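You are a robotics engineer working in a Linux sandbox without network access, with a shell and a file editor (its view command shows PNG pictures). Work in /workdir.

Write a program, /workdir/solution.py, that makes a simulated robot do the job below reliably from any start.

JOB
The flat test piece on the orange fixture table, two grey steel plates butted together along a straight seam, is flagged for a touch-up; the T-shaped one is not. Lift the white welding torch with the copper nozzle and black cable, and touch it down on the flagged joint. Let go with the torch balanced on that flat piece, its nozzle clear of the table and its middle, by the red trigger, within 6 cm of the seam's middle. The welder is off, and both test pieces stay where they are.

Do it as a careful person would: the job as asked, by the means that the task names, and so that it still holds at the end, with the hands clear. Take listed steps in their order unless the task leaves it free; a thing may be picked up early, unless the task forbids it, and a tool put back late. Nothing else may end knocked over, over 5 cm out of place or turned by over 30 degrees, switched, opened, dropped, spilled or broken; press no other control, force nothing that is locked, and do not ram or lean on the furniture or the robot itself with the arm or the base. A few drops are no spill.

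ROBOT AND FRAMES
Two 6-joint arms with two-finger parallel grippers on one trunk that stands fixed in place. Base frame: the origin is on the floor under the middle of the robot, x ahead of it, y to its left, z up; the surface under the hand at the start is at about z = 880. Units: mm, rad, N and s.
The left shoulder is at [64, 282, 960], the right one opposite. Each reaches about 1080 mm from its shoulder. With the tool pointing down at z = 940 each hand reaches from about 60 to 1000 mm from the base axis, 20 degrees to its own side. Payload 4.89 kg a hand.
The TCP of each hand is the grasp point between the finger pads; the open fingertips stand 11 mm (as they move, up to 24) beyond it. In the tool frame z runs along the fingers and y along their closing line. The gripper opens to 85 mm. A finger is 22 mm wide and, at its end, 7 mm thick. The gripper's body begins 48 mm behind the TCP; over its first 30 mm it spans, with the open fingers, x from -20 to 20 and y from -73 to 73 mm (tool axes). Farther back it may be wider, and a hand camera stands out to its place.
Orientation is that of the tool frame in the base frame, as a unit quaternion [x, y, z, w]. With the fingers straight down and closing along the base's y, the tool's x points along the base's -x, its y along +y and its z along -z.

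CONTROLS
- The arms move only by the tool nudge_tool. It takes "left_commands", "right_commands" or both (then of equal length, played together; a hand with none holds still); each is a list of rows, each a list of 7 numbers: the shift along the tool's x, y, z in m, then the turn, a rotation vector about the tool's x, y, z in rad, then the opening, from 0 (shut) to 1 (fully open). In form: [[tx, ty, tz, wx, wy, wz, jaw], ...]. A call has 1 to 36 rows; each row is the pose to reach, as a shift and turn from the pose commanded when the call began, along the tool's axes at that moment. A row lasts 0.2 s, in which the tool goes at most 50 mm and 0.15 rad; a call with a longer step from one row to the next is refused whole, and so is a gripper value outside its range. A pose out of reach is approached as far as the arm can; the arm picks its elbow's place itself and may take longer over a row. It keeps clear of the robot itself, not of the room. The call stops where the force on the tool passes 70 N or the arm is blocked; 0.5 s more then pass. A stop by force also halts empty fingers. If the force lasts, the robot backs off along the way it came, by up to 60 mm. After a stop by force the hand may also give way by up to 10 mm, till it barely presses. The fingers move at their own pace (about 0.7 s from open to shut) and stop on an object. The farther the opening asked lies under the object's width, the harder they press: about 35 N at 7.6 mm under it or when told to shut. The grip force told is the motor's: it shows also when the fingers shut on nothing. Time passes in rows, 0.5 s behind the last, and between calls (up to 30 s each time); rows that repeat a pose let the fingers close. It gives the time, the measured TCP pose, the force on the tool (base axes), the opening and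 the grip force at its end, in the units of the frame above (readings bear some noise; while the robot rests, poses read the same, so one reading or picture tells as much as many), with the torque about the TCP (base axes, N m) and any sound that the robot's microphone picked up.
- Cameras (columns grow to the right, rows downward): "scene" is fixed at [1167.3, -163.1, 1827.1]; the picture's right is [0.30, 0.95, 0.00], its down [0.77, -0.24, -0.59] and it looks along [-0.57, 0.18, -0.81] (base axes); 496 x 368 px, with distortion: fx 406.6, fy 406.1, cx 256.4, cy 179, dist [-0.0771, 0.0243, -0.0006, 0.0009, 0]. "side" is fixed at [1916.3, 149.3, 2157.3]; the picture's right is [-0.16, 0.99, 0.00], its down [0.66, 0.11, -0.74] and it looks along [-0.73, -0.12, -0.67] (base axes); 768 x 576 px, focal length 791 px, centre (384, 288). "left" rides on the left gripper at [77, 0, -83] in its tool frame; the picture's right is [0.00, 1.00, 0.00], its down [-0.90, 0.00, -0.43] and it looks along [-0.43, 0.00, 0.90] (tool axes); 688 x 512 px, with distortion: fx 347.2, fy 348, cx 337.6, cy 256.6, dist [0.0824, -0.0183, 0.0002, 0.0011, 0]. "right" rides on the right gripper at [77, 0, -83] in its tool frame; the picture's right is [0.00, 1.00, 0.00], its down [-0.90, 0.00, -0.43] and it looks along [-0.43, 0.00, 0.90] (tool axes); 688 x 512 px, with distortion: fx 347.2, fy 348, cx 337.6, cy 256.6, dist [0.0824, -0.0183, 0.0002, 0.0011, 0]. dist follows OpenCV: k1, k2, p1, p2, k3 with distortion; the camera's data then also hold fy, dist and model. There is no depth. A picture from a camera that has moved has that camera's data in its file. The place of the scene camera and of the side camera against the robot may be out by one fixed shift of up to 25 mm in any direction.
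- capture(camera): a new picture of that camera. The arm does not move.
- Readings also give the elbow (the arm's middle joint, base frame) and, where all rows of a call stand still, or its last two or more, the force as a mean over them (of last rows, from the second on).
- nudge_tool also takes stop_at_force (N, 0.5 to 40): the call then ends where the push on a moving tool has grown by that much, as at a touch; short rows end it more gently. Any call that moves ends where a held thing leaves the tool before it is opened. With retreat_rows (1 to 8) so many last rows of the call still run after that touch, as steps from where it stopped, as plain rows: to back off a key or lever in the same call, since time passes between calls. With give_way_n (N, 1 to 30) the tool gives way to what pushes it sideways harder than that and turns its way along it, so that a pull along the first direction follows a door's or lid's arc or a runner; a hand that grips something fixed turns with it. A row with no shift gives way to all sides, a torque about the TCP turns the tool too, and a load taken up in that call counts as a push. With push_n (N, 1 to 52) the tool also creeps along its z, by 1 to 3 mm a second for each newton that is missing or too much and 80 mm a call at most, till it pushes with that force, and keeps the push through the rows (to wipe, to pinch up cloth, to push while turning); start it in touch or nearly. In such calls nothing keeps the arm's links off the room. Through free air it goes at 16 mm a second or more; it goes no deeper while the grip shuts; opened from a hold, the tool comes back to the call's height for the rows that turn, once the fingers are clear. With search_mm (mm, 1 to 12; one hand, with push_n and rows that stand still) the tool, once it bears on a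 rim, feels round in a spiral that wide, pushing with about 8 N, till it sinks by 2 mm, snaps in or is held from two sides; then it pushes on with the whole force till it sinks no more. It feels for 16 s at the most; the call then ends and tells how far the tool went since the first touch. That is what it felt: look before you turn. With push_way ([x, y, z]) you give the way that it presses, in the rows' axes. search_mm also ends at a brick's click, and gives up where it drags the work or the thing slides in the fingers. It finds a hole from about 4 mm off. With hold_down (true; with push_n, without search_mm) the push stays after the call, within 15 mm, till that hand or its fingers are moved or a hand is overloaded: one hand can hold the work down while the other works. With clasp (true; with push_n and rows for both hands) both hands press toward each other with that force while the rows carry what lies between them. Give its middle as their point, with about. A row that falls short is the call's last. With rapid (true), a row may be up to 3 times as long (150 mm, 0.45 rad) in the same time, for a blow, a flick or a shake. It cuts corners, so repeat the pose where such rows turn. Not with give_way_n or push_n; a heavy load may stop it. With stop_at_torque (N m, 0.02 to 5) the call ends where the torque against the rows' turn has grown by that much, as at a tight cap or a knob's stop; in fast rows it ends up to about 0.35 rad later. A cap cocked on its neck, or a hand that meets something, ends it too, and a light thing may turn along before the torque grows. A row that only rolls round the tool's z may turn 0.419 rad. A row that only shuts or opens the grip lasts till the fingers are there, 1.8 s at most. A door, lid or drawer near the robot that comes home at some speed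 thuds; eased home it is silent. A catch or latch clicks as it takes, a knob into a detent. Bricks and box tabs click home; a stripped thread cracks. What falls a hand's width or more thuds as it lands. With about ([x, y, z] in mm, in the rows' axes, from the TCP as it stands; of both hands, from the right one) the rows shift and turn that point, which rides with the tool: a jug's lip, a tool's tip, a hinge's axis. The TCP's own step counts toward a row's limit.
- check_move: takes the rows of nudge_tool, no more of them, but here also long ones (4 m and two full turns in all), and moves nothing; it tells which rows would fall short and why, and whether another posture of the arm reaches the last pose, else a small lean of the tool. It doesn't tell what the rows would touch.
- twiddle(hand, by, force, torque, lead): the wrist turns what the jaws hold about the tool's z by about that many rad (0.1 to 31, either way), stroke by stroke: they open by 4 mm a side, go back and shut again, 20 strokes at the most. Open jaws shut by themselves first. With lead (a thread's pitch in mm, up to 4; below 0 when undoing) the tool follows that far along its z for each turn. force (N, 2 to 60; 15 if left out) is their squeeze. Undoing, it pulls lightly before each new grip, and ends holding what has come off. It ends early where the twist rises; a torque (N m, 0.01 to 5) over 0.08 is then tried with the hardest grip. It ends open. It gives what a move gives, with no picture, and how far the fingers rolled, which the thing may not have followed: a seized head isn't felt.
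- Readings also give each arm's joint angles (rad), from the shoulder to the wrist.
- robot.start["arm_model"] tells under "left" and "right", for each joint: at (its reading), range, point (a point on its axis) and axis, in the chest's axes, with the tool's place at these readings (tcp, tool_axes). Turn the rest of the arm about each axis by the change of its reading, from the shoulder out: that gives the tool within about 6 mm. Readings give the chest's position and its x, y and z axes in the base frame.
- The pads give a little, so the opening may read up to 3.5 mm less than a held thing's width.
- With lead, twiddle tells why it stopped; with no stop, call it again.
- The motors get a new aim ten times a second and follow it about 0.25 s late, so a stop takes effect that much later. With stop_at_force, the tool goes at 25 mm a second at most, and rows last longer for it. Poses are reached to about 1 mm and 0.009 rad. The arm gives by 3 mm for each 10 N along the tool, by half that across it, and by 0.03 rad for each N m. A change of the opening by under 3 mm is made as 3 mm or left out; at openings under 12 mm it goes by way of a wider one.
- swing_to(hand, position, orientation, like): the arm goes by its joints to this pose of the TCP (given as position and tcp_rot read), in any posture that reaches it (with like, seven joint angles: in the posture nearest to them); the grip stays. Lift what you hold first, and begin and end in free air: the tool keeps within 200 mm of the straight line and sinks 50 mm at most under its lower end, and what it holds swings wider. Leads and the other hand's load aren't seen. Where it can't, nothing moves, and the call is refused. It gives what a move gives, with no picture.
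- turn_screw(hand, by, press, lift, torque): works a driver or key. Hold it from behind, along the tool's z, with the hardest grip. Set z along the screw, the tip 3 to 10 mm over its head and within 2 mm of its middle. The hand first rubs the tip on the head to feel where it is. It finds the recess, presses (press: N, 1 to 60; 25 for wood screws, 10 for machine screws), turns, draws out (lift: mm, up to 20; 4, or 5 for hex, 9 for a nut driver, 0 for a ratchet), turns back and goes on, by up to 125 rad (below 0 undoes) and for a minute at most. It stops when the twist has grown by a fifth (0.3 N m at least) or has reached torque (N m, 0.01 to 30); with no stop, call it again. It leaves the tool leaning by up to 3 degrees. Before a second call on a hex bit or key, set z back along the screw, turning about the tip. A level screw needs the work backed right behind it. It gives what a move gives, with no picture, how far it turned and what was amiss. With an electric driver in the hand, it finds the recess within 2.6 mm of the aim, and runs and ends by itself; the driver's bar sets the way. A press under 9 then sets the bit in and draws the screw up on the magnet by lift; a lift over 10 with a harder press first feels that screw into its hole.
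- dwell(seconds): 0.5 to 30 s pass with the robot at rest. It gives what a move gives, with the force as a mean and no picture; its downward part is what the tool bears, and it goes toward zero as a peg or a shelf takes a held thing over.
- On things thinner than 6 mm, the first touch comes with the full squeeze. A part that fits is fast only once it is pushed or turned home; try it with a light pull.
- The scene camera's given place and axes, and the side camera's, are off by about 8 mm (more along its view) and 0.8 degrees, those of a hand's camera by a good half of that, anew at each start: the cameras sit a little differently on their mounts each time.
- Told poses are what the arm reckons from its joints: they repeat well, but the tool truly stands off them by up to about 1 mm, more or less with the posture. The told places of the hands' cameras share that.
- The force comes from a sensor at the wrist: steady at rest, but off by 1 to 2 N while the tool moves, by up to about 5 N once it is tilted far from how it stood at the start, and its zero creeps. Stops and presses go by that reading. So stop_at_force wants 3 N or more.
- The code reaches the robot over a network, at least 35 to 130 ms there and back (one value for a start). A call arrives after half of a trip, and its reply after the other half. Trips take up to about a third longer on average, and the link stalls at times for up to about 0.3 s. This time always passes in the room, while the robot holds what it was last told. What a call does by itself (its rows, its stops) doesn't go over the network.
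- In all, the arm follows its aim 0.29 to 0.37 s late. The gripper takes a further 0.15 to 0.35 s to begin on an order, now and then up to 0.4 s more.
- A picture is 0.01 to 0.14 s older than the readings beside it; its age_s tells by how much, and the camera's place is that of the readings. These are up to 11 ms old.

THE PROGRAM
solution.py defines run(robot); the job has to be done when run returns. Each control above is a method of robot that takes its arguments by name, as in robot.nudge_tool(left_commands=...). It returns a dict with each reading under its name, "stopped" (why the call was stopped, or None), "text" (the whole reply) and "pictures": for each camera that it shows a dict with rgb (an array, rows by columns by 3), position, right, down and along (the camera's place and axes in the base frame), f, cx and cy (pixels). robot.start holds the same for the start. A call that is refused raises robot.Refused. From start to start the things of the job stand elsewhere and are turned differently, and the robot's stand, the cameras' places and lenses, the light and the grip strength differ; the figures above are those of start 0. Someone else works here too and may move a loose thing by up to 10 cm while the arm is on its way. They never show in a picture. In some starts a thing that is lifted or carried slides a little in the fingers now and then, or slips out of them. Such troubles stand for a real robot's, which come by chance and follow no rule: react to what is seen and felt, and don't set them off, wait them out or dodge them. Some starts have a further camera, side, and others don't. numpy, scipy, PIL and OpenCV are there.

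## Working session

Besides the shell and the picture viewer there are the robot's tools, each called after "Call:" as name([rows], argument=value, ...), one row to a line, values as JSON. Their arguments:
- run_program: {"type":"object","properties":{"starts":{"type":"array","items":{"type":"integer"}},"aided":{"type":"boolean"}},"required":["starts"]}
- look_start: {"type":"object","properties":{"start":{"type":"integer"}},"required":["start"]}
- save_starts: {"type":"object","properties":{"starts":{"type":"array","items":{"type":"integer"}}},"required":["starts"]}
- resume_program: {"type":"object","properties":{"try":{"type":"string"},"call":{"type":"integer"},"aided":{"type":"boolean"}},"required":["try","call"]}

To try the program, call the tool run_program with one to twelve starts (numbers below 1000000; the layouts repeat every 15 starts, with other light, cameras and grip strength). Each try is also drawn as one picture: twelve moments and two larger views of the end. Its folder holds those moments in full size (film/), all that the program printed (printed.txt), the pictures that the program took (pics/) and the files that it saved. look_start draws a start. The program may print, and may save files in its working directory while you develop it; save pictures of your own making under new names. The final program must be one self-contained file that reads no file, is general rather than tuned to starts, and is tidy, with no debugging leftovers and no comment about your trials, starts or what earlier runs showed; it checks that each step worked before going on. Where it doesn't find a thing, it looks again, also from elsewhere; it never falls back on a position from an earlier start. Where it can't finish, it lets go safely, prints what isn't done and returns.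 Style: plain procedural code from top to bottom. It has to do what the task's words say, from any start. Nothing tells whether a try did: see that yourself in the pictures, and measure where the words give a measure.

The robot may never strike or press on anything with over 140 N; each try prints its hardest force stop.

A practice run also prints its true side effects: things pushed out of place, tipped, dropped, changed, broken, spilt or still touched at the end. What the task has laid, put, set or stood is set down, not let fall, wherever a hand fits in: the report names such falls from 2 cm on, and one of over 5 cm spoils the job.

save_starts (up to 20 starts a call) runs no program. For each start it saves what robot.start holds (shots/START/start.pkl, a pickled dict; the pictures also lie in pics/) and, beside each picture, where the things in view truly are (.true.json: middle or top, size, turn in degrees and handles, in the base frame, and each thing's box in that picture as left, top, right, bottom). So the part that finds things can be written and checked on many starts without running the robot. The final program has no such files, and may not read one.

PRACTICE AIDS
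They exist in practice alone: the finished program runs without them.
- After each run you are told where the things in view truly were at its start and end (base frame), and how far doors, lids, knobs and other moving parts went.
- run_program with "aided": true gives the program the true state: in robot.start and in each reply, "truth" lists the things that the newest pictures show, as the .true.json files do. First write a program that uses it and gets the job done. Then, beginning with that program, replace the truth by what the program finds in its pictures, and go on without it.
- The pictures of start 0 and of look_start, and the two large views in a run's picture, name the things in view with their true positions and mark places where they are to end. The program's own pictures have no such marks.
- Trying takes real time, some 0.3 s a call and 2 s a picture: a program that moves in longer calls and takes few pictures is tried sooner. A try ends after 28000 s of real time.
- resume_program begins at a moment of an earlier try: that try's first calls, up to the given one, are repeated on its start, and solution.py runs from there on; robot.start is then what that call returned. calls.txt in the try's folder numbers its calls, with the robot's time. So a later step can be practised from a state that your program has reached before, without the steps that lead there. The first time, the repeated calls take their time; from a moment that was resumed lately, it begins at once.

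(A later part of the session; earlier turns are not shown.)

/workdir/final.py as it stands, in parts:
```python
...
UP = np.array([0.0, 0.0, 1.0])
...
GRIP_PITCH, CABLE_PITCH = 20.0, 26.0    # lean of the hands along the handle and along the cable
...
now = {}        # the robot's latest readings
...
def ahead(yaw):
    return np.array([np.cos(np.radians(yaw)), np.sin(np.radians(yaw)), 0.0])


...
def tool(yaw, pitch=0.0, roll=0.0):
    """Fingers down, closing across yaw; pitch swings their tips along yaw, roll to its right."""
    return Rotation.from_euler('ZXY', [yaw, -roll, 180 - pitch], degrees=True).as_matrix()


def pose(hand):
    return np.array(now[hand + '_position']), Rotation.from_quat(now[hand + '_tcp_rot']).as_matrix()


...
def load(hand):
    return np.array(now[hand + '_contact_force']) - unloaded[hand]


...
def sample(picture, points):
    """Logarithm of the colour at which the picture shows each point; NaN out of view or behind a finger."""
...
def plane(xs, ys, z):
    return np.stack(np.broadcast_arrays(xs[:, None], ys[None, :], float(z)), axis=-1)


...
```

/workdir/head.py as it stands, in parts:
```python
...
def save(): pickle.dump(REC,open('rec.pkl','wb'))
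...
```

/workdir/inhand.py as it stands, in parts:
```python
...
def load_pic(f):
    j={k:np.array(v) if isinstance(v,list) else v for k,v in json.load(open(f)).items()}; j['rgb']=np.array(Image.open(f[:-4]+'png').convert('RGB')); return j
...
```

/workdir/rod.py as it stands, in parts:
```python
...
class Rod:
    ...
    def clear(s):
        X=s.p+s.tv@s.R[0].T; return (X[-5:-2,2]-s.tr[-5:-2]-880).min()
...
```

View /workdir/pics/unw.png

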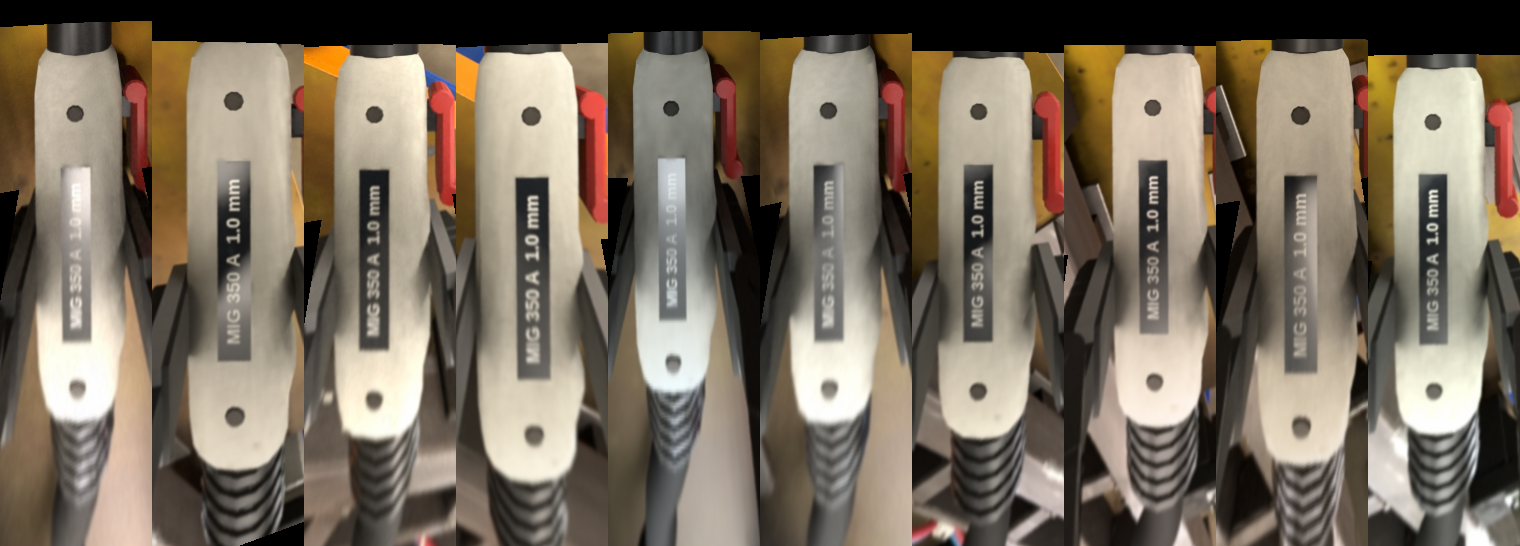

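```bash
cd /workdir; cat > dots2.py <<'EOF'
exec(open('inhand.py').read().split("if __name__")[0])
D=pickle.load(open('inh.pkl','rb'))
SCREWS=np.array([(-63,0,15),(33,0,15)],float)
def held(picture,dbg=None):
    position,axes=pose('right')
    rays=[]; qs=[]
    # nominal torch frame in tool
    R=axes@tool(0,GRIP_PITCH+6).T
    for screw,span in zip(SCREWS,(22,36)):
        grid=position+(screw-14*UP+plane(np.arange(-span,span,.25),np.arange(-16,16,.25),0))@R.T
        shade=cv2.GaussianBlur(np.nan_to_num(sample(picture,grid)[...,1]),(0,0),5)
        ring=np.min([np.roll(shade,np.round(26*ahead(a)[:2]).astype(int),(0,1)) for a in range(0,360,30)],axis=0)
        spot=(ring-shade)[26:-26,26:-26]
        top=spot>0.6*spot.max()
        P=grid[26:-26,26:-26][top].mean(0)
        qs.append(spot.max()); r=P-picture['position']; rays.append(r)
    front=rays[0]; way=rays[1]/np.linalg.norm(rays[1])
    L=96
    rear=way*(front@way+np.sqrt(L*L-front@front+(front@way)**2))
    a=(rear-front)/L; n=np.cross(a,R[:,1]); d=position-picture['position']-front
    return np.array([d@a-63,d@n+15]),qs
from collections import defaultdict
G=defaultdict(list)
for e in D:
    now.clear(); now.update(e['now']); p=load_pic(e['f'])
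    est,q=held(p); G[e['run']].append((e['tag'],e['s'][[0,2]],est,q,e['T']['ypr'][1],e['grip']))
dif=[];ab=[]
for r,L in G.items():
    for x in L: ab.append(x[2]-x[1])
    if len(L)>1:
        print(r,' | '.join(f"{t[:2]}{g} {s[0]:.0f},{s[1]:.0f} p{p:.0f} e {(e-s)[0]:.1f},{(e-s)[1]:.1f} q{min(q):.2f}" for t,s,e,q,p,g in L))
        dif+=[(x[2]-x[1])-(L[0][2]-L[0][1]) for x in L[1:]]
print(np.mean(dif,0),np.std(dif,0),np.abs(dif).max(0),np.mean(ab,0),np.std(ab,0))
print(np.sort([min(x[3]) for L in G.values() for x in L])[:12])
EOF
python3 dots2.py
```

```text
022_start12 sh1 -0,12 p0 e 2.1,-1.8 q0.46 | up1 0,12 p3 e 4.9,-3.3 q0.24 | st1 0,12 p3 e 3.3,-3.2 q0.62 | ab1 2,13 p10 e 9.7,0.9 q0.31
022_start4 sh1 -0,9 p0 e 6.6,-0.7 q0.18 | up1 0,10 p4 e 11.3,2.4 q0.06 | st1 -0,12 p2 e 9.1,-2.6 q0.27 | ab1 4,15 p14 e 2.0,3.5 q0.29
023_start19 sh1 -1,9 p0 e 5.2,3.2 q0.15 | st1 -2,8 p-1 e 1.3,5.0 q0.16 | st1 -2,8 p-1 e 1.3,5.0 q0.16 | ov1 -1,10 p4 e 9.7,2.1 q0.15
023_start21 sh1 4,9 p0 e -0.3,2.0 q0.52 | st1 5,23 p13 e -0.1,-6.4 q0.42 | st1 5,23 p13 e -0.9,-6.2 q0.42
023_start27 sh1 0,12 p0 e 5.7,-1.5 q0.13 | st1 1,16 p5 e 7.2,-2.8 q0.21 | st1 1,16 p5 e 7.1,-2.8 q0.20 | ov1 6,19 p19 e -14.7,-0.2 q0.03
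027_start31 sh1 3,9 p0 e -0.0,3.0 q0.12 | st1 4,14 p8 e 8.7,-5.6 q0.41 | st1 4,14 p8 e 8.4,-5.2 q0.41 | ov1 6,16 p15 e -5.2,-5.7 q0.20
027_start32 sh1 2,10 p0 e 1.9,2.2 q0.13 | st1 2,11 p9 e 1.4,2.1 q0.22 | st1 2,11 p9 e 1.4,2.1 q0.21 | ov1 3,12 p12 e 8.2,-2.3 q0.00 | sh2 -0,9 p1 e 4.1,2.3 q0.11 | st2 1,12 p10 e 5.3,1.6 q0.11 | st2 1,12 p10 e 5.4,1.7 q0.11 | ov2 1,12 p9 e 5.8,1.2 q0.06
027_start33 sh1 -1,9 p0 e 8.4,3.2 q0.11 | st1 -1,14 p8 e 7.4,-1.3 q0.45 | st1 -1,14 p8 e 7.6,-1.2 q0.46
027_start35 sh1 4,9 p0 e 0.3,3.5 q0.12 | sh2 3,5 p3 e -1.7,6.2 q0.09 | st2 5,9 p9 e 1.8,3.7 q0.20 | st2 5,9 p9 e 1.9,3.6 q0.19 | ov2 6,11 p14 e 0.1,1.2 q0.00
027_start37 sh1 6,10 p0 e -3.5,1.0 q0.46 | sh2 6,-2 p7 e -8.8,15.1 q0.08 | st2 5,-2 p5 e -3.7,15.4 q0.12 | st2 5,-2 p5 e -3.7,15.4 q0.12 | ov2 6,4 p17 e nan,nan q-0.01
027_start38 sh1 5,9 p0 e 0.1,2.2 q0.51 | st1 7,11 p11 e -1.8,1.7 q0.52 | st1 7,11 p11 e -1.7,2.0 q0.51 | ov1 7,12 p11 e 0.5,-0.5 q0.37
027_start39 sh1 4,9 p0 e -2.2,5.9 q0.05 | st1 3,11 p3 e 2.3,-0.9 q0.22 | st1 3,11 p3 e 2.3,-0.9 q0.22 | ov1 8,15 p15 e -9.0,-1.5 q0.01 | sh2 2,12 p0 e 1.3,-1.3 q0.09 | st2 4,16 p11 e 3.3,-2.9 q0.13 | st2 4,16 p11 e 3.1,-2.8 q0.12 | ov2 5,18 p10 e 1.9,-3.0 q0.19
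027_start40 sh1 2,9 p0 e 5.2,5.5 q0.44 | st1 3,12 p8 e -2.0,3.3 q0.62 | st1 3,12 p8 e -2.1,3.3 q0.63 | ov1 6,15 p18 e -0.6,-0.0 q0.21
027_start41 sh1 0,21 p0 e 9.6,-7.3 q0.60 | st1 4,26 p10 e -1.3,-10.8 q0.25 | st1 4,26 p10 e -1.3,-10.8 q0.24 | ov1 2,33 p7 e 2.8,-14.4 q0.62
027_start43 sh1 0,9 p0 e 1.5,1.3 q0.42 | st1 2,11 p8 e 2.2,-0.1 q0.41 | st1 2,11 p8 e 2.1,0.3 q0.41 | ov1 4,13 p15 e 4.2,-4.5 q0.21 | sh2 2,-3 p4 e -6.7,14.5 q0.11 | st2 2,-1 p8 e 4.5,16.0 q0.19 | st2 2,-1 p8 e 4.3,16.1 q0.20 | ov2 2,-0 p8 e nan,nan q-0.03
027_start44 sh1 4,9 p0 e 0.1,1.8 q0.55 | st1 5,12 p7 e 4.3,-1.4 q0.64 | st1 5,12 p7 e 4.7,-1.3 q0.64 | ov1 7,14 p14 e 6.9,-5.4 q0.29 | sh2 4,-3 p4 e -9.6,17.1 q0.08 | st2 4,-2 p10 e 4.1,19.0 q0.19 | st2 4,-2 p10 e 4.4,16.8 q0.16 | ov2 4,-2 p7 e 2.0,10.2 q0.02
029_start47 sh1 5,12 p0 e -0.3,-1.7 q0.42 | st1 7,14 p6 e 2.9,-5.4 q0.62 | ov1 10,17 p15 e -10.6,-4.3 q0.03
029_start48 sh1 2,12 p0 e 3.0,-1.7 q0.43 | st1 2,16 p5 e 2.1,-4.2 q0.72 | ov1 -0,25 p3 e -1.7,-7.0 q0.53 | sh2 0,6 p2 e 0.1,6.7 q0.11 | st2 0,10 p4 e 4.7,3.1 q0.26 | ov2 -0,10 p2 e 5.3,3.5 q0.23
029_start53 sh1 2,12 p0 e 3.9,-2.3 q0.45 | sh2 3,9 p2 e 3.7,4.4 q0.18
029_start54 sh1 2,13 p0 e 4.8,-1.5 q0.51 | sh2 -1,10 p2 e 4.7,-0.5 q0.34
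029_start58 sh1 2,13 p0 e 5.2,-1.3 q0.53 | st1 1,22 p12 e 0.9,-6.9 q0.51 | ov1 1,22 p11 e 4.7,-7.7 q0.37
029_start59 sh1 2,13 p0 e 5.4,-0.2 q0.12 | sh2 0,11 p2 e 5.4,2.1 q0.12 | st2 0,14 p3 e 7.0,-2.6 q0.23 | ov2 3,17 p12 e 12.2,-4.7 q0.18
033_start45 sh1 2,13 p0 e 6.2,-2.0 q0.47 | st1 4,16 p10 e -4.2,-2.7 q0.54 | ov1 5,17 p11 e -3.8,-4.0 q0.35
033_start46 sh1 4,12 p0 e 1.2,1.2 q0.10 | st1 6,14 p6 e 2.0,-0.2 q0.24 | ov1 11,17 p20 e -26.4,1.3 q0.11
033_start49 sh1 3,13 p0 e 3.4,-1.6 q0.59 | st1 4,17 p5 e 4.1,-3.8 q0.64 | ov1 7,21 p13 e -2.2,-6.9 q0.37
033_start50 sh1 4,13 p0 e 0.5,-0.8 q0.56 | st1 -1,25 p7 e 0.4,-7.1 q0.58 | sh2 6,-3 p9 e nan,nan q-0.00 | st2 6,-0 p10 e 4.0,12.6 q0.10 | ov2 6,1 p13 e nan,nan q-0.03
033_start51 sh1 -0,13 p0 e 7.0,0.0 q0.13 | st1 -4,18 p2 e 8.0,-8.4 q0.62 | ov1 2,21 p17 e -8.1,-6.4 q0.14
033_start52 sh1 5,13 p0 e -2.2,0.5 q0.54 | st1 7,16 p11 e -1.8,-2.7 q0.55 | ov1 11,18 p20 e -24.7,-1.7 q0.23
033_start53 sh1 2,12 p0 e 4.0,-2.2 q0.44 | sh2 2,10 p2 e 4.0,3.2 q0.17 | st2 1,18 p3 e 2.0,-4.1 q0.67 | ov2 3,29 p9 e -0.5,-10.6 q0.61
033_start54 sh1 1,12 p0 e 6.4,-1.1 q0.46 | st1 1,14 p4 e 6.1,-2.2 q0.74 | ov1 5,17 p13 e -3.2,-5.2 q0.27
033_start55 sh1 2,12 p0 e 4.7,0.8 q0.10 | st1 3,13 p4 e 7.0,-0.8 q0.21 | ov1 7,16 p18 e nan,nan q-0.01
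033_start56 sh1 -2,13 p0 e 7.7,0.1 q0.59 | st1 -1,13 p4 e 4.5,-0.2 q0.71 | ov1 1,14 p8 e 11.0,-3.5 q0.57
033_start57 sh1 2,13 p0 e 4.8,-0.2 q0.13 | st1 3,13 p2 e 7.2,-0.9 q0.26 | ov1 6,16 p13 e -19.5,2.7 q0.13
034_start62 ov2 6,23 p14 e -4.6,-11.5 q0.26 | ov3 5,16 p4 e 4.3,-7.9 q0.29 | ov5 6,9 p3 e 2.8,2.5 q0.13
034_start64 ov1 -1,24 p8 e 3.7,-10.4 q0.58 | ov3 -1,9 p8 e 11.3,-0.6 q0.00 | ov4 3,13 p5 e 10.4,-3.4 q0.25 | ov6 1,11 p2 e 8.7,0.6 q0.07
034_start67 ov1 9,17 p14 e -7.6,-0.5 q0.07 | ov2 5,6 p5 e 2.9,6.4 q0.11 | ov3 6,7 p7 e 4.7,-0.4 q0.10
034_start73 ov1 -5,18 p9 e 12.1,-5.4 q0.52 | ov2 -5,14 p3 e 14.2,-3.5 q0.48 | ov3 -7,12 p-0 e 11.4,-1.1 q0.49
042_start102 ov1 1,13 p0 e 7.2,-4.9 q0.43 | ov1 4,14 p7 e 10.3,-6.6 q0.42 | ov1 7,17 p17 e -16.1,3.2 q0.11
042_start110 ov1 4,13 p0 e 1.6,-1.2 q0.50 | ov1 6,14 p9 e -0.2,-1.9 q0.57 | ov1 8,16 p13 e -6.6,-3.7 q0.39
044_start114 ov1 3,22 p13 e nan,nan q-0.01 | ov5 5,14 p13 e nan,nan q-0.01
044_start50 ov2 2,-6 p7 e -4.5,17.1 q0.01 | ov4 -0,9 p7 e 6.6,3.0 q0.13
[nan nan] [nan nan] [nan nan] [nan nan] [nan nan]
[-0.03217363 -0.03107548 -0.01124096 -0.00882244 -0.0081296  -0.00758886
 -0.0012989   0.00120831  0.00263977  0.00290823  0.00767803  0.00970221]/workdir/dots2.py:15: RuntimeWarning: Mean of empty slice.
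  P=grid[26:-26,26:-26][top].mean(0)
numpy/_core/_methods.py:136: RuntimeWarning: invalid value encountered in divide
  ret = um.true_divide(
```

```bash
cd /workdir; sed -i 's/GRIP_PITCH+6/GRIP_PITCH-8/' dots2.py; python3 dots2.py 2>&1 | cut -c1-260 | tail -42
```

```text
023_start19 sh1 -1,9 p0 e -6.4,5.0 q0.52 | st1 -2,8 p-1 e -10.7,9.3 q0.41 | st1 -2,8 p-1 e -10.7,9.3 q0.41 | ov1 -1,10 p4 e -1.2,3.8 q0.67
023_start21 sh1 4,9 p0 e -11.8,6.7 q0.40 | st1 5,23 p13 e 3.6,-2.3 q0.61 | st1 5,23 p13 e 3.4,-2.2 q0.61
023_start27 sh1 0,12 p0 e -5.7,1.8 q0.54 | st1 1,16 p5 e 1.4,-3.4 q0.86 | st1 1,16 p5 e 1.5,-3.4 q0.85 | ov1 6,19 p19 e 6.3,-11.7 q0.69
027_start31 sh1 3,9 p0 e -11.6,4.6 q0.49 | st1 4,14 p8 e -1.1,-0.2 q0.85 | st1 4,14 p8 e -1.1,-0.2 q0.84 | ov1 6,16 p15 e 3.4,-4.4 q0.71
027_start32 sh1 2,10 p0 e -9.6,3.3 q0.43 | st1 2,11 p9 e -0.5,-0.1 q0.79 | st1 2,11 p9 e -0.5,-0.0 q0.80 | ov1 3,12 p12 e 2.5,-3.1 q0.66 | sh2 -0,9 p1 e -7.3,5.3 q0.62 | st2 1,12 p10 e 0.4,-1.1 q0.72 | st2 1,12 p10 e 0.4,-1.1 q0.72 | ov2 1,12 p9 e 0.9,-0.6 q0.
027_start33 sh1 -1,9 p0 e -2.8,5.3 q0.50 | st1 -1,14 p8 e 4.4,1.3 q0.83 | st1 -1,14 p8 e 4.4,1.3 q0.84
027_start35 sh1 4,9 p0 e -11.3,4.2 q0.52 | sh2 3,5 p3 e -13.2,9.0 q0.50 | st2 5,9 p9 e -4.2,3.0 q0.79 | st2 5,9 p9 e -4.1,3.0 q0.78 | ov2 6,11 p14 e 0.3,-1.4 q0.64
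027_start37 sh1 6,10 p0 e -15.2,5.0 q0.42 | sh2 6,-2 p7 e nan,nan q-0.03 | st2 5,-2 p5 e -15.6,14.4 q0.50 | st2 5,-2 p5 e -15.6,14.4 q0.50 | ov2 6,4 p17 e -2.1,3.6 q0.60
027_start38 sh1 5,9 p0 e -11.4,7.0 q0.50 | st1 7,11 p11 e -4.0,6.0 q0.77 | st1 7,11 p11 e -3.9,6.0 q0.77 | ov1 7,12 p11 e -3.2,5.2 q0.63
027_start39 sh1 4,9 p0 e -14.0,4.3 q0.45 | st1 3,11 p3 e -8.8,1.9 q0.74 | st1 3,11 p3 e -8.8,1.9 q0.74 | ov1 8,15 p15 e 1.3,-7.3 q0.66 | sh2 2,12 p0 e -10.2,1.9 q0.56 | st2 4,16 p11 e -0.2,-6.7 q0.72 | st2 4,16 p11 e -0.2,-6.7 q0.72 | ov2 5,18 p10 e 1.3,-7.2 q
027_start40 sh1 2,9 p0 e -6.7,7.4 q0.44 | st1 3,12 p8 e 1.7,7.6 q0.76 | st1 3,12 p8 e 1.7,7.6 q0.76 | ov1 6,15 p18 e 6.3,2.7 q0.63
027_start41 sh1 0,21 p0 e -1.1,-7.7 q0.48 | st1 4,26 p10 e 7.9,-8.8 q0.79 | st1 4,26 p10 e 7.9,-8.8 q0.79 | ov1 2,33 p7 e 8.5,-11.0 q0.66
027_start43 sh1 0,9 p0 e -10.1,5.4 q0.38 | st1 2,11 p8 e 0.1,3.8 q0.79 | st1 2,11 p8 e 0.0,3.8 q0.79 | ov1 4,13 p15 e 3.8,-0.7 q0.70 | sh2 2,-3 p4 e -17.1,15.3 q0.52 | st2 2,-1 p8 e -7.0,9.6 q0.80 | st2 2,-1 p8 e -7.1,9.6 q0.81 | ov2 2,-0 p8 e -6.7,9.1 q0.68
027_start44 sh1 4,9 p0 e -11.2,7.6 q0.39 | st1 5,12 p7 e -2.2,5.0 q0.79 | st1 5,12 p7 e -2.1,5.0 q0.79 | ov1 7,14 p14 e 2.1,0.4 q0.69 | sh2 4,-3 p4 e -19.5,16.2 q0.34 | st2 4,-2 p10 e -7.2,9.7 q0.77 | st2 4,-2 p10 e -7.0,9.8 q0.76 | ov2 4,-2 p7 e -9.3,10.9 q0.
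029_start47 sh1 5,12 p0 e -10.1,2.4 q0.37 | st1 7,14 p6 e -5.0,1.6 q0.75 | ov1 10,17 p15 e 0.5,-3.8 q0.64
029_start48 sh1 2,12 p0 e -8.5,2.5 q0.41 | st1 2,16 p5 e -2.2,2.1 q0.73 | ov1 -0,25 p3 e 1.7,-18.7 q0.71 | sh2 0,6 p2 e -11.8,9.0 q0.46 | st2 0,10 p4 e -7.0,5.8 q0.71 | ov2 -0,10 p2 e -6.4,5.8 q0.54
029_start53 sh1 2,12 p0 e -7.1,6.0 q0.31 | sh2 3,9 p2 e -6.8,4.4 q0.52
029_start54 sh1 2,13 p0 e -4.8,0.7 q0.39 | sh2 -1,10 p2 e -3.8,3.0 q0.39
029_start58 sh1 2,13 p0 e -3.8,4.2 q0.38 | st1 1,22 p12 e 5.6,-3.0 q0.70 | ov1 1,22 p11 e 5.9,-3.1 q0.68
029_start59 sh1 2,13 p0 e -5.8,1.0 q0.52 | sh2 0,11 p2 e -6.2,1.6 q0.57 | st2 0,14 p3 e -4.2,-0.1 q0.80 | ov2 3,17 p12 e 4.6,-7.8 q0.75
033_start45 sh1 2,13 p0 e -4.6,0.2 q0.39 | st1 4,16 p10 e 2.0,-0.3 q0.78 | ov1 5,17 p11 e 4.4,-1.8 q0.73
033_start46 sh1 4,12 p0 e -10.3,1.3 q0.39 | st1 6,14 p6 e -3.9,-0.7 q0.78 | ov1 11,17 p20 e 1.4,-7.3 q0.65
033_start49 sh1 3,13 p0 e -5.3,2.9 q0.50 | st1 4,17 p5 e -1.2,2.6 q0.76 | ov1 7,21 p13 e 3.2,-3.7 q0.70
033_start50 sh1 4,13 p0 e -8.0,1.1 q0.43 | st1 -1,25 p7 e 2.3,-1.8 q0.64 | sh2 6,-3 p9 e -20.3,14.9 q0.64 | st2 6,-0 p10 e -7.1,8.0 q0.85 | ov2 6,1 p13 e -3.4,5.6 q0.63
033_start51 sh1 -0,13 p0 e -4.1,1.8 q0.48 | st1 -4,18 p2 e 2.2,-1.6 q0.75 | ov1 2,21 p17 e 7.5,-11.1 q0.71
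033_start52 sh1 5,13 p0 e -9.0,2.7 q0.43 | st1 7,16 p11 e -1.7,2.2 q0.78 | ov1 11,18 p20 e 0.3,-1.7 q0.64
033_start53 sh1 2,12 p0 e -6.7,4.1 q0.28 | sh2 2,10 p2 e -7.2,5.9 q0.40 | st2 1,18 p3 e -0.6,1.6 q0.66 | ov2 3,29 p9 e 2.9,-6.2 q0.57
033_start54 sh1 1,12 p0 e -4.8,2.3 q0.37 | st1 1,14 p4 e -0.4,4.7 q0.74 | ov1 5,17 p13 e 4.0,-2.7 q0.65
033_start55 sh1 2,12 p0 e -6.4,0.2 q0.45 | st1 3,13 p4 e -1.7,-0.2 q0.78 | ov1 7,16 p18 e 4.5,-8.8 q0.65
033_start56 sh1 -2,13 p0 e -3.6,5.2 q0.38 | st1 -1,13 p4 e -0.7,6.4 q0.83 | ov1 1,14 p8 e 2.9,3.5 q0.73
033_start57 sh1 2,13 p0 e -6.1,2.3 q0.54 | st1 3,13 p2 e -3.3,0.7 q0.85 | ov1 6,16 p13 e 4.2,-6.7 q0.76
034_start62 ov2 6,23 p14 e 2.5,-8.9 q0.68 | ov3 5,16 p4 e -2.8,-1.6 q0.63 | ov5 6,9 p3 e -7.8,2.8 q0.61
034_start64 ov1 -1,24 p8 e 5.6,-5.7 q0.73 | ov3 -1,9 p8 e 0.8,0.8 q0.66 | ov4 3,13 p5 e 1.8,0.1 q0.72 | ov6 1,11 p2 e -1.9,2.4 q0.64
034_start67 ov1 9,17 p14 e 1.5,-6.9 q0.71 | ov2 5,6 p5 e -8.6,2.7 q0.67 | ov3 6,7 p7 e -5.9,0.2 q0.65
034_start73 ov1 -5,18 p9 e 8.3,-1.2 q0.72 | ov2 -5,14 p3 e 3.5,3.5 q0.60 | ov3 -7,12 p-0 e -0.1,7.0 q0.43
042_start102 ov1 1,13 p0 e -3.3,1.5 q0.49 | ov1 4,14 p7 e 1.8,-1.3 q0.85 | ov1 7,17 p17 e 5.5,-7.6 q0.73
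042_start110 ov1 4,13 p0 e -9.5,3.9 q0.33 | ov1 6,14 p9 e -2.4,2.6 q0.78 | ov1 8,16 p13 e -0.8,-0.5 q0.67
044_start114 ov1 3,22 p13 e 4.2,-11.5 q0.69 | ov5 5,14 p13 e 1.1,-8.4 q0.63
044_start50 ov2 2,-6 p7 e -15.7,19.2 q0.13 | ov4 -0,9 p7 e -4.7,4.6 q0.68
[nan nan] [nan nan] [nan nan] [nan nan] [nan nan]
[-0.02502394  0.12582445  0.2848997   0.3112898   0.3244772   0.32575893
  0.343987    0.36669016  0.36757946  0.36880255  0.37692547  0.38380098]
```

```bash
cd /workdir; python3 - <<'EOF'
s=open('dots2.py').read()
a=s.index('def held'); b=s.index('from collections')
s=s[:a]+'''def held(picture,dbg=None):
    position,axes=pose('right')
    rays=[]; qs=[]
    R=axes@tool(0,GRIP_PITCH-8).T
    for screw,span in zip(SCREWS,(28,55)):
        grid=position+(screw-14*UP+plane(np.arange(-span,span,.2),np.arange(-16,16,.2),0))@R.T
        shade=np.nan_to_num(sample(picture,grid)[...,1]); soft=cv2.blur(shade,(13,13))
        ring=np.min([np.roll(soft,np.round(30*ahead(a)[:2]*[span/35 if span>35 else 1,1]).astype(int),(0,1)) for a in range(0,360,30)],axis=0)
        spot=(ring-soft); m=int(30*max(1,span/35)); spot[:m]=spot[-m:]=spot[:,:30]=spot[:,-30:]=-1
        i,j=np.unravel_index(spot.argmax(),spot.shape)
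        lab=cv2.connectedComponents((shade<np.log((np.exp(ring[i,j])+np.exp(soft[i,j]))/2)).astype('u1'))[1]
        P=grid[lab==lab[i,j]]
        qs.append(spot.max()); rays.append((P.mean(0)-picture['position'])*5.8/(4*np.std(P@R[:,1])))
    front=rays[0]; way=rays[1]/np.linalg.norm(rays[1])
    L=96
    rear=way*(front@way+np.sqrt(L*L-front@front+(front@way)**2))
    a=(rear-front)/L; n=np.cross(a,R[:,1]); d=position-picture['position']-front
    return np.array([d@a-63,d@n+15]),qs
'''+s[b:]
s=s.replace("print(np.mean(dif,0),np.std(dif,0),np.abs(dif).max(0),np.mean(ab,0),np.std(ab,0))","print(np.nanmean(dif,0),np.nanstd(dif,0),np.nanmax(np.abs(dif),0),np.nanmean(ab,0),np.nanstd(ab,0))")
open('dots2.py','w').write(s)
EOF
python3 dots2.py 2>&1 | cut -c1-250 | tail -42
```

```text
023_start19 sh1 -1,9 p0 e 4.8,-6.2 q0.63 | st1 -2,8 p-1 e 3.7,-5.8 q0.32 | st1 -2,8 p-1 e 3.4,-7.1 q0.26 | ov1 -1,10 p4 e 4.6,-1.3 q0.74
023_start21 sh1 4,9 p0 e -3.2,-3.8 q0.52 | st1 5,23 p13 e -1.4,9.0 q0.89 | st1 5,23 p13 e -1.3,8.8 q0.89
023_start27 sh1 0,12 p0 e 5.8,-14.1 q0.44 | st1 1,16 p5 e 5.7,-7.4 q0.98 | st1 1,16 p5 e 5.8,-7.5 q0.98 | ov1 6,19 p19 e 4.1,-8.3 q0.86
027_start31 sh1 3,9 p0 e 0.3,-9.3 q0.64 | st1 4,14 p8 e -0.1,-1.3 q0.98 | st1 4,14 p8 e -0.1,-1.3 q0.98 | ov1 6,16 p15 e 1.1,-1.2 q0.80
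027_start32 sh1 2,10 p0 e 0.6,-6.9 q0.53 | st1 2,11 p9 e 1.5,-2.2 q0.87 | st1 2,11 p9 e 1.5,-2.0 q0.88 | ov1 3,12 p12 e 2.1,-2.8 q0.72 | sh2 -0,9 p1 e 1.5,-1.8 q0.58 | st2 1,12 p10 e 1.3,-2.0 q0.80 | st2 1,12 p10 e 1.3,-2.1 q0.79 | ov2 1,12 p9 e 1.4,
027_start33 sh1 -1,9 p0 e 4.0,-0.3 q0.59 | st1 -1,14 p8 e 3.5,2.3 q0.96 | st1 -1,14 p8 e 3.5,2.3 q0.97
027_start35 sh1 4,9 p0 e -1.2,-4.8 q0.57 | sh2 3,5 p3 e -0.2,-0.6 q0.47 | st2 5,9 p9 e -2.2,1.0 q0.90 | st2 5,9 p9 e -2.4,1.2 q0.88 | ov2 6,11 p14 e -0.9,0.3 q0.69
027_start37 sh1 6,10 p0 e -6.8,-0.9 q0.63 | sh2 6,-2 p7 e 29.8,29.5 q0.08 | st2 5,-2 p5 e -13.8,34.1 q0.29 | st2 5,-2 p5 e -13.8,33.9 q0.30 | ov2 6,4 p17 e -4.0,6.1 q0.72
027_start38 sh1 5,9 p0 e -8.4,-1.1 q0.65 | st1 7,11 p11 e -7.4,10.3 q0.89 | st1 7,11 p11 e -7.5,10.6 q0.90 | ov1 7,12 p11 e -6.9,9.8 q0.74
027_start39 sh1 4,9 p0 e 0.2,-13.1 q0.41 | st1 3,11 p3 e 0.8,-5.9 q0.72 | st1 3,11 p3 e 0.9,-5.9 q0.72 | ov1 8,15 p15 e 0.3,-6.2 q0.71 | sh2 2,12 p0 e 0.7,-6.5 q0.46 | st2 4,16 p11 e 0.3,-7.3 q0.78 | st2 4,16 p11 e 0.2,-7.1 q0.78 | ov2 5,18 p10 e 1.1
027_start40 sh1 2,9 p0 e -1.7,1.7 q0.67 | st1 3,12 p8 e -1.2,12.2 q0.93 | st1 3,12 p8 e -1.1,12.1 q0.92 | ov1 6,15 p18 e 2.1,11.5 q0.77
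027_start41 sh1 0,21 p0 e 7.8,-13.7 q0.82 | st1 4,26 p10 e 5.7,-5.5 q0.94 | st1 4,26 p10 e 5.7,-5.5 q0.93 | ov1 2,33 p7 e 6.7,-7.3 q0.78
027_start43 sh1 0,9 p0 e 0.2,-4.6 q0.57 | st1 2,11 p8 e 0.8,3.1 q0.91 | st1 2,11 p8 e 0.7,3.2 q0.91 | ov1 4,13 p15 e 1.2,3.1 q0.80 | sh2 2,-3 p4 e -0.7,-2.6 q0.41 | st2 2,-1 p8 e 1.1,2.3 q0.91 | st2 2,-1 p8 e 1.1,2.3 q0.91 | ov2 2,-0 p8 e 0.9,2.1 q0.
027_start44 sh1 4,9 p0 e -3.3,-5.4 q0.53 | st1 5,12 p7 e -3.1,6.0 q0.93 | st1 5,12 p7 e -3.0,6.0 q0.93 | ov1 7,14 p14 e -1.2,5.7 q0.79 | sh2 4,-3 p4 e -2.1,3.5 q0.37 | st2 4,-2 p10 e -1.5,4.4 q0.89 | st2 4,-2 p10 e -1.5,4.5 q0.89 | ov2 4,-2 p7 e -2.0
029_start47 sh1 5,12 p0 e -3.9,-4.4 q0.42 | st1 7,14 p6 e -4.2,0.9 q0.89 | ov1 10,17 p15 e -2.5,1.1 q0.71
029_start48 sh1 2,12 p0 e -2.0,-3.4 q0.60 | st1 2,16 p5 e -2.1,2.0 q0.82 | ov1 -0,25 p3 e -0.9,-14.1 q0.87 | sh2 0,6 p2 e -0.9,0.7 q0.38 | st2 0,10 p4 e -2.6,1.9 q0.69 | ov2 -0,10 p2 e -1.6,2.0 q0.54
029_start53 sh1 2,12 p0 e -1.2,-4.4 q0.32 | sh2 3,9 p2 e -1.3,-3.5 q0.59
029_start54 sh1 2,13 p0 e -0.7,-5.7 q0.52 | sh2 -1,10 p2 e -1.8,-4.2 q0.51
029_start58 sh1 2,13 p0 e -0.3,-1.2 q0.55 | st1 1,22 p12 e 0.8,5.1 q0.93 | ov1 1,22 p11 e 1.5,-16.3 q0.88
029_start59 sh1 2,13 p0 e 4.7,-14.4 q0.52 | sh2 0,11 p2 e 5.9,-7.6 q0.61 | st2 0,14 p3 e 4.6,-7.2 q0.81 | ov2 3,17 p12 e 4.0,-7.1 q0.87
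033_start45 sh1 2,13 p0 e 0.1,-6.5 q0.53 | st1 4,16 p10 e 1.1,1.8 q0.91 | ov1 5,17 p11 e 1.9,1.8 q0.84
033_start46 sh1 4,12 p0 e -1.4,-8.4 q0.41 | st1 6,14 p6 e -1.3,-3.2 q0.90 | ov1 11,17 p20 e -1.4,-2.3 q0.70
033_start49 sh1 3,13 p0 e -2.6,-6.8 q0.59 | st1 4,17 p5 e -2.3,3.7 q0.89 | ov1 7,21 p13 e -0.5,-16.4 q0.91
033_start50 sh1 4,13 p0 e -5.1,-9.9 q0.59 | st1 -1,25 p7 e -4.2,7.1 q0.90 | sh2 6,-3 p9 e -3.8,2.9 q0.60 | st2 6,-0 p10 e -3.2,4.1 q0.97 | ov2 6,1 p13 e -2.1,3.8 q0.90
033_start51 sh1 -0,13 p0 e 5.6,-11.4 q0.49 | st1 -4,18 p2 e 6.7,-5.7 q0.67 | ov1 2,21 p17 e 5.1,-7.5 q0.82
033_start52 sh1 5,13 p0 e -6.7,-3.5 q0.56 | st1 7,16 p11 e -5.6,7.4 q0.95 | ov1 11,18 p20 e -3.7,7.6 q0.78
033_start53 sh1 2,12 p0 e -0.9,-3.9 q0.35 | sh2 2,10 p2 e -2.1,-6.4 q0.41 | st2 1,18 p3 e -1.8,2.7 q0.63 | ov2 3,29 p9 e -0.2,0.7 q0.69
033_start54 sh1 1,12 p0 e -1.4,-9.7 q0.52 | st1 1,14 p4 e 0.5,3.7 q0.71 | ov1 5,17 p13 e 0.6,2.4 q0.74
033_start55 sh1 2,12 p0 e 2.9,-9.8 q0.63 | st1 3,13 p4 e 2.6,-4.3 q0.90 | ov1 7,16 p18 e 2.3,-5.1 q0.73
033_start56 sh1 -2,13 p0 e -1.5,-2.7 q0.47 | st1 -1,13 p4 e -1.8,-8.1 q1.00 | ov1 1,14 p8 e 0.0,6.8 q0.89
033_start57 sh1 2,13 p0 e 1.7,-16.5 q0.38 | st1 3,13 p2 e 2.6,-4.6 q0.92 | ov1 6,16 p13 e 2.7,-4.7 q0.91
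034_start62 ov2 6,23 p14 e -0.8,-3.7 q0.77 | ov3 5,16 p4 e -1.0,-3.5 q0.74 | ov5 6,9 p3 e -0.9,-3.4 q0.74
034_start64 ov1 -1,24 p8 e 6.5,-4.6 q0.86 | ov3 -1,9 p8 e 5.2,-3.5 q0.77 | ov4 3,13 p5 e 5.3,-3.3 q0.84 | ov6 1,11 p2 e 5.2,-3.7 q0.72
034_start67 ov1 9,17 p14 e 0.0,-5.1 q0.80 | ov2 5,6 p5 e 0.9,-5.3 q0.77 | ov3 6,7 p7 e 0.8,-5.9 q0.77
034_start73 ov1 -5,18 p9 e 4.8,-13.9 q0.87 | ov2 -5,14 p3 e 5.2,1.8 q0.66 | ov3 -7,12 p-0 e 5.1,-1.9 q0.38
042_start102 ov1 1,13 p0 e 4.5,-8.4 q0.56 | ov1 4,14 p7 e 3.1,-2.6 q0.96 | ov1 7,17 p17 e 3.6,-4.2 q0.83
042_start110 ov1 4,13 p0 e -5.9,-0.9 q0.58 | ov1 6,14 p9 e -5.1,6.2 q0.92 | ov1 8,16 p13 e -4.7,5.7 q0.75
044_start114 ov1 3,22 p13 e 2.5,-9.5 q0.77 | ov5 5,14 p13 e 2.7,-10.3 q0.75
044_start50 ov2 2,-6 p7 e -3.0,3.6 q0.87 | ov4 -0,9 p7 e -3.6,3.4 q0.82
[0.53502788 6.67204806] [3.65315171 6.78432447] [36.56866442 35.02678994] [ 0.28018767 -1.17690036] [4.34094071 7.59438313]
[0.08374834 0.22323012 0.2575667  0.29411674 0.30152273 0.32023525
 0.32456493 0.35049343 0.3703823  0.37987423 0.38364887 0.3840046 ]
```

```bash
cd /workdir; python3 - <<'EOF'
s=open('dots2.py').read()
s=s.replace("        qs.append(spot.max())","        if dbg is not None:\n            im=np.nan_to_num(np.exp(sample(picture,grid))-12); im[lab==lab[i,j],0]=255; dbg.append(im)\n        qs.append(spot.max())")
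s=s[:s.index('from collections')]+'''
W=[]
for r in ('027_start44','033_start50','033_start57','033_start49','029_start58'):
  for e in D:
    if e['run']!=r: continue
    now.clear(); now.update(e['now']); p=load_pic(e['f']); dbg=[]
    est,q=held(p,dbg); im=Image.fromarray(np.clip(np.vstack(dbg),0,255).astype('u1')).resize((110,830)); ImageDraw.Draw(im).text((2,2),f"{e['tag']} {e['s'][2]:.0f} e{est[1]-e['s'][2]:.0f}",fill=(0,255,0)); W.append(np.array(im))
Image.fromarray(np.hstack(W[:17])).save('pics/d.png')
'''
exec(s)
EOF
```

```text
(no output)
```

View /workdir/pics/d.png

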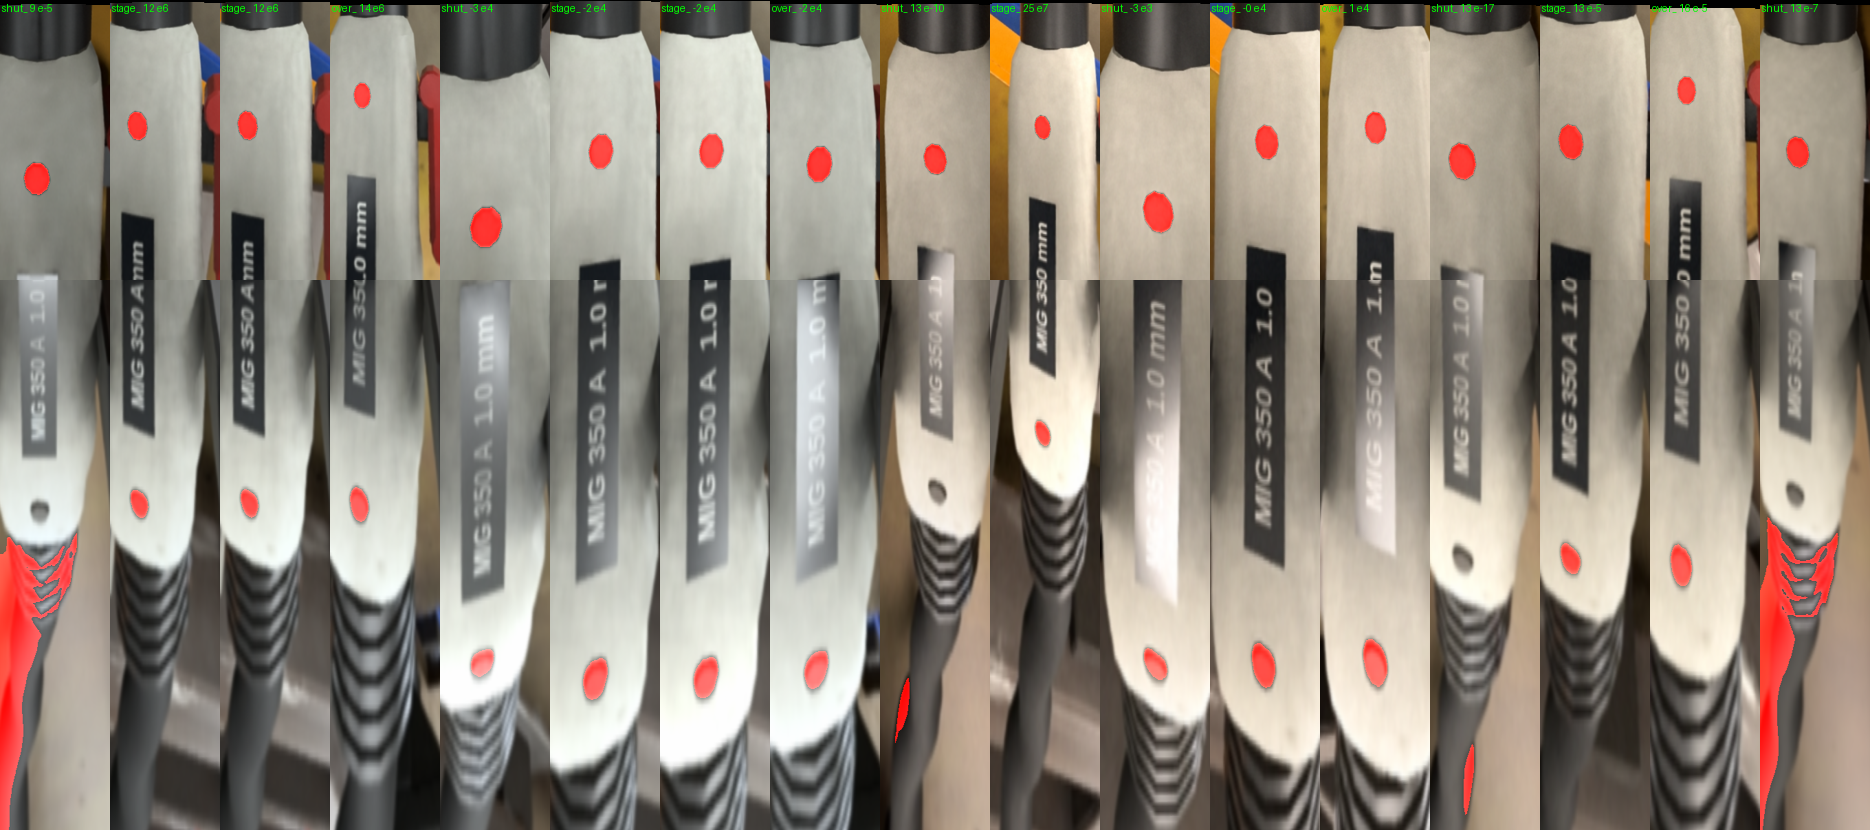

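```bash
cd /workdir; python3 - <<'EOF'
s=open('dots2.py').read()
a=s.index('def held'); b=s.index('from collections')
s=s[:a]+'''def held(picture,dbg=None):
    position,axes=pose('right')
    rays=[]; qs=[]
    R=axes@tool(0,GRIP_PITCH-8).T
    for screw,span in zip(SCREWS,(28,55)):
        grid=position+(screw-14*UP+plane(np.arange(-span,span,.2),np.arange(-18,18,.2),0))@R.T
        light=np.exp(np.nan_to_num(sample(picture,grid)[...,1])); soft=cv2.blur(light,(11,11))
        ring=np.min([np.roll(soft,np.round(28*ahead(a)[:2]).astype(int),(0,1)) for a in range(0,360,30)],axis=0)
        spot=(ring-soft); m=28; spot[:m]=spot[-m:]=spot[:,:m]=spot[:,-m:]=-1
        i,j=np.unravel_index(spot.argmax(),spot.shape)
        lab=cv2.connectedComponents((light<(ring[i,j]+soft[i,j])/2).astype('u1'))[1]
        P=grid[lab==lab[i,j]]
        qs.append(spot.max()); rays.append((P.mean(0)-picture['position'])*5.8/(4*np.std(P@R[:,1])))
    front=rays[0]; way=rays[1]/np.linalg.norm(rays[1])
    L=96
    rear=way*(front@way+np.sqrt(L*L-front@front+(front@way)**2))
    a=(rear-front)/L; n=np.cross(a,R[:,1]); d=position-picture['position']-front
    return np.array([d@a-63,d@n+15]),qs
'''+s[b:]
s=s.replace("q{min(q):.2f}","q{min(q):.0f}")
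open('dots2.py','w').write(s)
EOF
python3 dots2.py 2>&1 | sed 's/ p[-0-9]* e//g' | cut -c1-200 | tail -42
```

```text
023_start19 sh1 -1,9 5.6,-2.3 q84 | st1 -2,8 4.7,-1.2 q91 | st1 -2,8 4.7,-1.2 q92 | ov1 -1,10 4.6,-1.3 q116
023_start21 sh1 4,9 -2.2,2.9 q89 | st1 5,23 -1.4,8.8 q97 | st1 5,23 -1.3,8.6 q99
023_start27 sh1 0,12 7.2,-7.9 q91 | st1 1,16 5.7,-7.5 q108 | st1 1,16 5.8,-7.5 q121 | ov1 6,19 4.1,-8.3 q84
027_start31 sh1 3,9 1.5,-2.9 q80 | st1 4,14 -0.0,-1.4 q117 | st1 4,14 -0.1,-1.3 q108 | ov1 6,16 1.1,-1.2 q114
027_start32 sh1 2,10 1.5,-3.0 q91 | st1 2,11 1.5,-2.2 q115 | st1 2,11 1.4,-2.0 q127 | ov1 3,12 2.1,-2.8 q114 | sh2 -0,9 1.5,-1.8 q129 | st2 1,12 1.3,-2.1 q116 | st2 1,12 1.3,-2.1 q132 | ov2 1,12 1.5,-
027_start33 sh1 -1,9 4.4,-0.6 q100 | st1 -1,14 3.6,2.2 q95 | st1 -1,14 3.5,2.3 q104
027_start35 sh1 4,9 -0.7,-1.2 q105 | sh2 3,5 -0.1,-0.7 q87 | st2 5,9 -2.2,1.0 q126 | st2 5,9 -2.4,1.2 q122 | ov2 6,11 -0.9,0.3 q111
027_start37 sh1 6,10 -6.4,2.6 q99 | sh2 6,-2 -14.0,10.1 q38 | st2 5,-2 -11.5,10.7 q113 | st2 5,-2 -11.5,10.7 q109 | ov2 6,4 -4.0,6.1 q81
027_start38 sh1 5,9 -7.8,7.2 q88 | st1 7,11 -7.4,10.2 q113 | st1 7,11 -7.4,10.4 q112 | ov1 7,12 -6.9,9.8 q110
027_start39 sh1 4,9 1.9,-7.0 q101 | st1 3,11 0.8,-5.9 q118 | st1 3,11 1.0,-6.0 q116 | ov1 8,15 0.3,-6.1 q105 | sh2 2,12 0.7,-6.6 q125 | st2 4,16 0.3,-7.3 q119 | st2 4,16 0.3,-7.2 q117 | ov2 5,18 1.1,-
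027_start40 sh1 2,9 -1.3,9.1 q97 | st1 3,12 -1.0,12.0 q114 | st1 3,12 -1.0,12.0 q108 | ov1 6,15 2.1,11.6 q124
027_start41 sh1 0,21 8.2,-6.7 q77 | st1 4,26 5.7,-5.5 q101 | st1 4,26 5.7,-5.5 q103 | ov1 2,33 6.7,-7.3 q117
027_start43 sh1 0,9 1.2,1.4 q81 | st1 2,11 0.8,3.1 q101 | st1 2,11 0.7,3.2 q108 | ov1 4,13 1.2,3.1 q119 | sh2 2,-3 0.8,2.5 q100 | st2 2,-1 1.3,2.2 q127 | st2 2,-1 1.1,2.3 q116 | ov2 2,-0 0.9,2.1 q107
027_start44 sh1 4,9 -2.2,3.0 q83 | st1 5,12 -2.9,5.8 q105 | st1 5,12 -2.8,5.8 q108 | ov1 7,14 -1.2,5.7 q111 | sh2 4,-3 -2.1,3.5 q97 | st2 4,-2 -1.5,4.4 q111 | st2 4,-2 -1.4,4.4 q119 | ov2 4,-2 -2.0,4.
029_start47 sh1 5,12 -3.4,0.5 q103 | st1 7,14 -4.2,0.9 q117 | ov1 10,17 -2.5,1.1 q110
029_start48 sh1 2,12 -1.6,1.0 q101 | st1 2,16 -2.1,2.0 q104 | ov1 -0,25 -2.4,3.1 q118 | sh2 0,6 -0.9,0.7 q121 | st2 0,10 -2.4,1.8 q107 | ov2 -0,10 -1.2,1.7 q106
029_start53 sh1 2,12 -1.2,0.9 q111 | sh2 3,9 -1.1,1.4 q104
029_start54 sh1 2,13 -0.3,2.2 q116 | sh2 -1,10 -1.0,4.4 q112
029_start58 sh1 2,13 -0.5,3.0 q111 | st1 1,22 0.8,5.1 q106 | ov1 1,22 0.9,4.5 q108
029_start59 sh1 2,13 6.1,-7.6 q109 | sh2 0,11 5.9,-7.6 q93 | st2 0,14 4.6,-7.2 q95 | ov2 3,17 4.0,-7.1 q106
033_start45 sh1 2,13 0.7,1.3 q115 | st1 4,16 1.1,1.8 q115 | ov1 5,17 1.9,1.8 q113
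033_start46 sh1 4,12 -0.7,-4.0 q117 | st1 6,14 -1.3,-3.2 q133 | ov1 11,17 -1.4,-2.3 q107
033_start49 sh1 3,13 -1.9,2.6 q108 | st1 4,17 -2.3,3.7 q107 | ov1 7,21 -0.6,3.5 q116
033_start50 sh1 4,13 -3.9,2.9 q113 | st1 -1,25 -4.1,7.1 q116 | sh2 6,-3 -3.8,2.9 q114 | st2 6,-0 -3.2,4.1 q102 | ov2 6,1 -1.9,3.7 q76
033_start51 sh1 -0,13 6.8,-6.7 q95 | st1 -4,18 6.7,-5.7 q92 | ov1 2,21 5.1,-7.4 q110
033_start52 sh1 5,13 -6.4,5.0 q106 | st1 7,16 -5.6,7.4 q109 | ov1 11,18 -3.7,7.5 q109
033_start53 sh1 2,12 -0.9,0.8 q108 | sh2 2,10 -1.2,0.7 q109 | st2 1,18 -1.8,2.7 q113 | ov2 3,29 -0.2,0.7 q131
033_start54 sh1 1,12 -0.0,2.8 q110 | st1 1,14 0.6,3.6 q109 | ov1 5,17 0.6,2.4 q122
033_start55 sh1 2,12 3.6,-5.3 q106 | st1 3,13 2.6,-4.3 q116 | ov1 7,16 2.3,-5.1 q90
033_start56 sh1 -2,13 -1.1,5.5 q106 | st1 -1,13 -1.1,6.7 q104 | ov1 1,14 0.0,6.8 q98
033_start57 sh1 2,13 3.8,-5.6 q101 | st1 3,13 2.6,-4.6 q105 | ov1 6,16 2.7,-4.7 q114
034_start62 ov2 6,23 -0.8,-3.7 q123 | ov3 5,16 -1.0,-3.5 q105 | ov5 6,9 -0.9,-3.4 q115
034_start64 ov1 -1,24 6.5,-4.6 q118 | ov3 -1,9 5.2,-3.6 q108 | ov4 3,13 5.3,-3.4 q110 | ov6 1,11 5.2,-3.7 q109
034_start67 ov1 9,17 0.0,-5.1 q111 | ov2 5,6 0.9,-5.3 q99 | ov3 6,7 0.9,-5.9 q103
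034_start73 ov1 -5,18 5.5,2.1 q111 | ov2 -5,14 5.2,1.9 q118 | ov3 -7,12 5.4,2.3 q116
042_start102 ov1 1,13 5.0,-3.5 q107 | ov1 4,14 3.1,-2.6 q133 | ov1 7,17 3.6,-4.1 q102
042_start110 ov1 4,13 -6.2,3.7 q120 | ov1 6,14 -5.1,6.1 q136 | ov1 8,16 -4.7,5.7 q135
044_start114 ov1 3,22 2.5,-9.5 q98 | ov5 5,14 2.8,-10.3 q71
044_start50 ov2 2,-6 -3.1,3.6 q90 | ov4 -0,9 -3.5,3.3 q128
[-0.41429342  1.36194727] [1.41676903 1.56958418] [7.55883629 8.09895962] [0.25899832 0.47558144] [3.83567854 5.08951833]
[38.159317 71.36231  76.06852  76.80185  79.57891  80.31985  81.226105
 81.24115  82.60221  83.554344 83.84225  84.26315 ]
```

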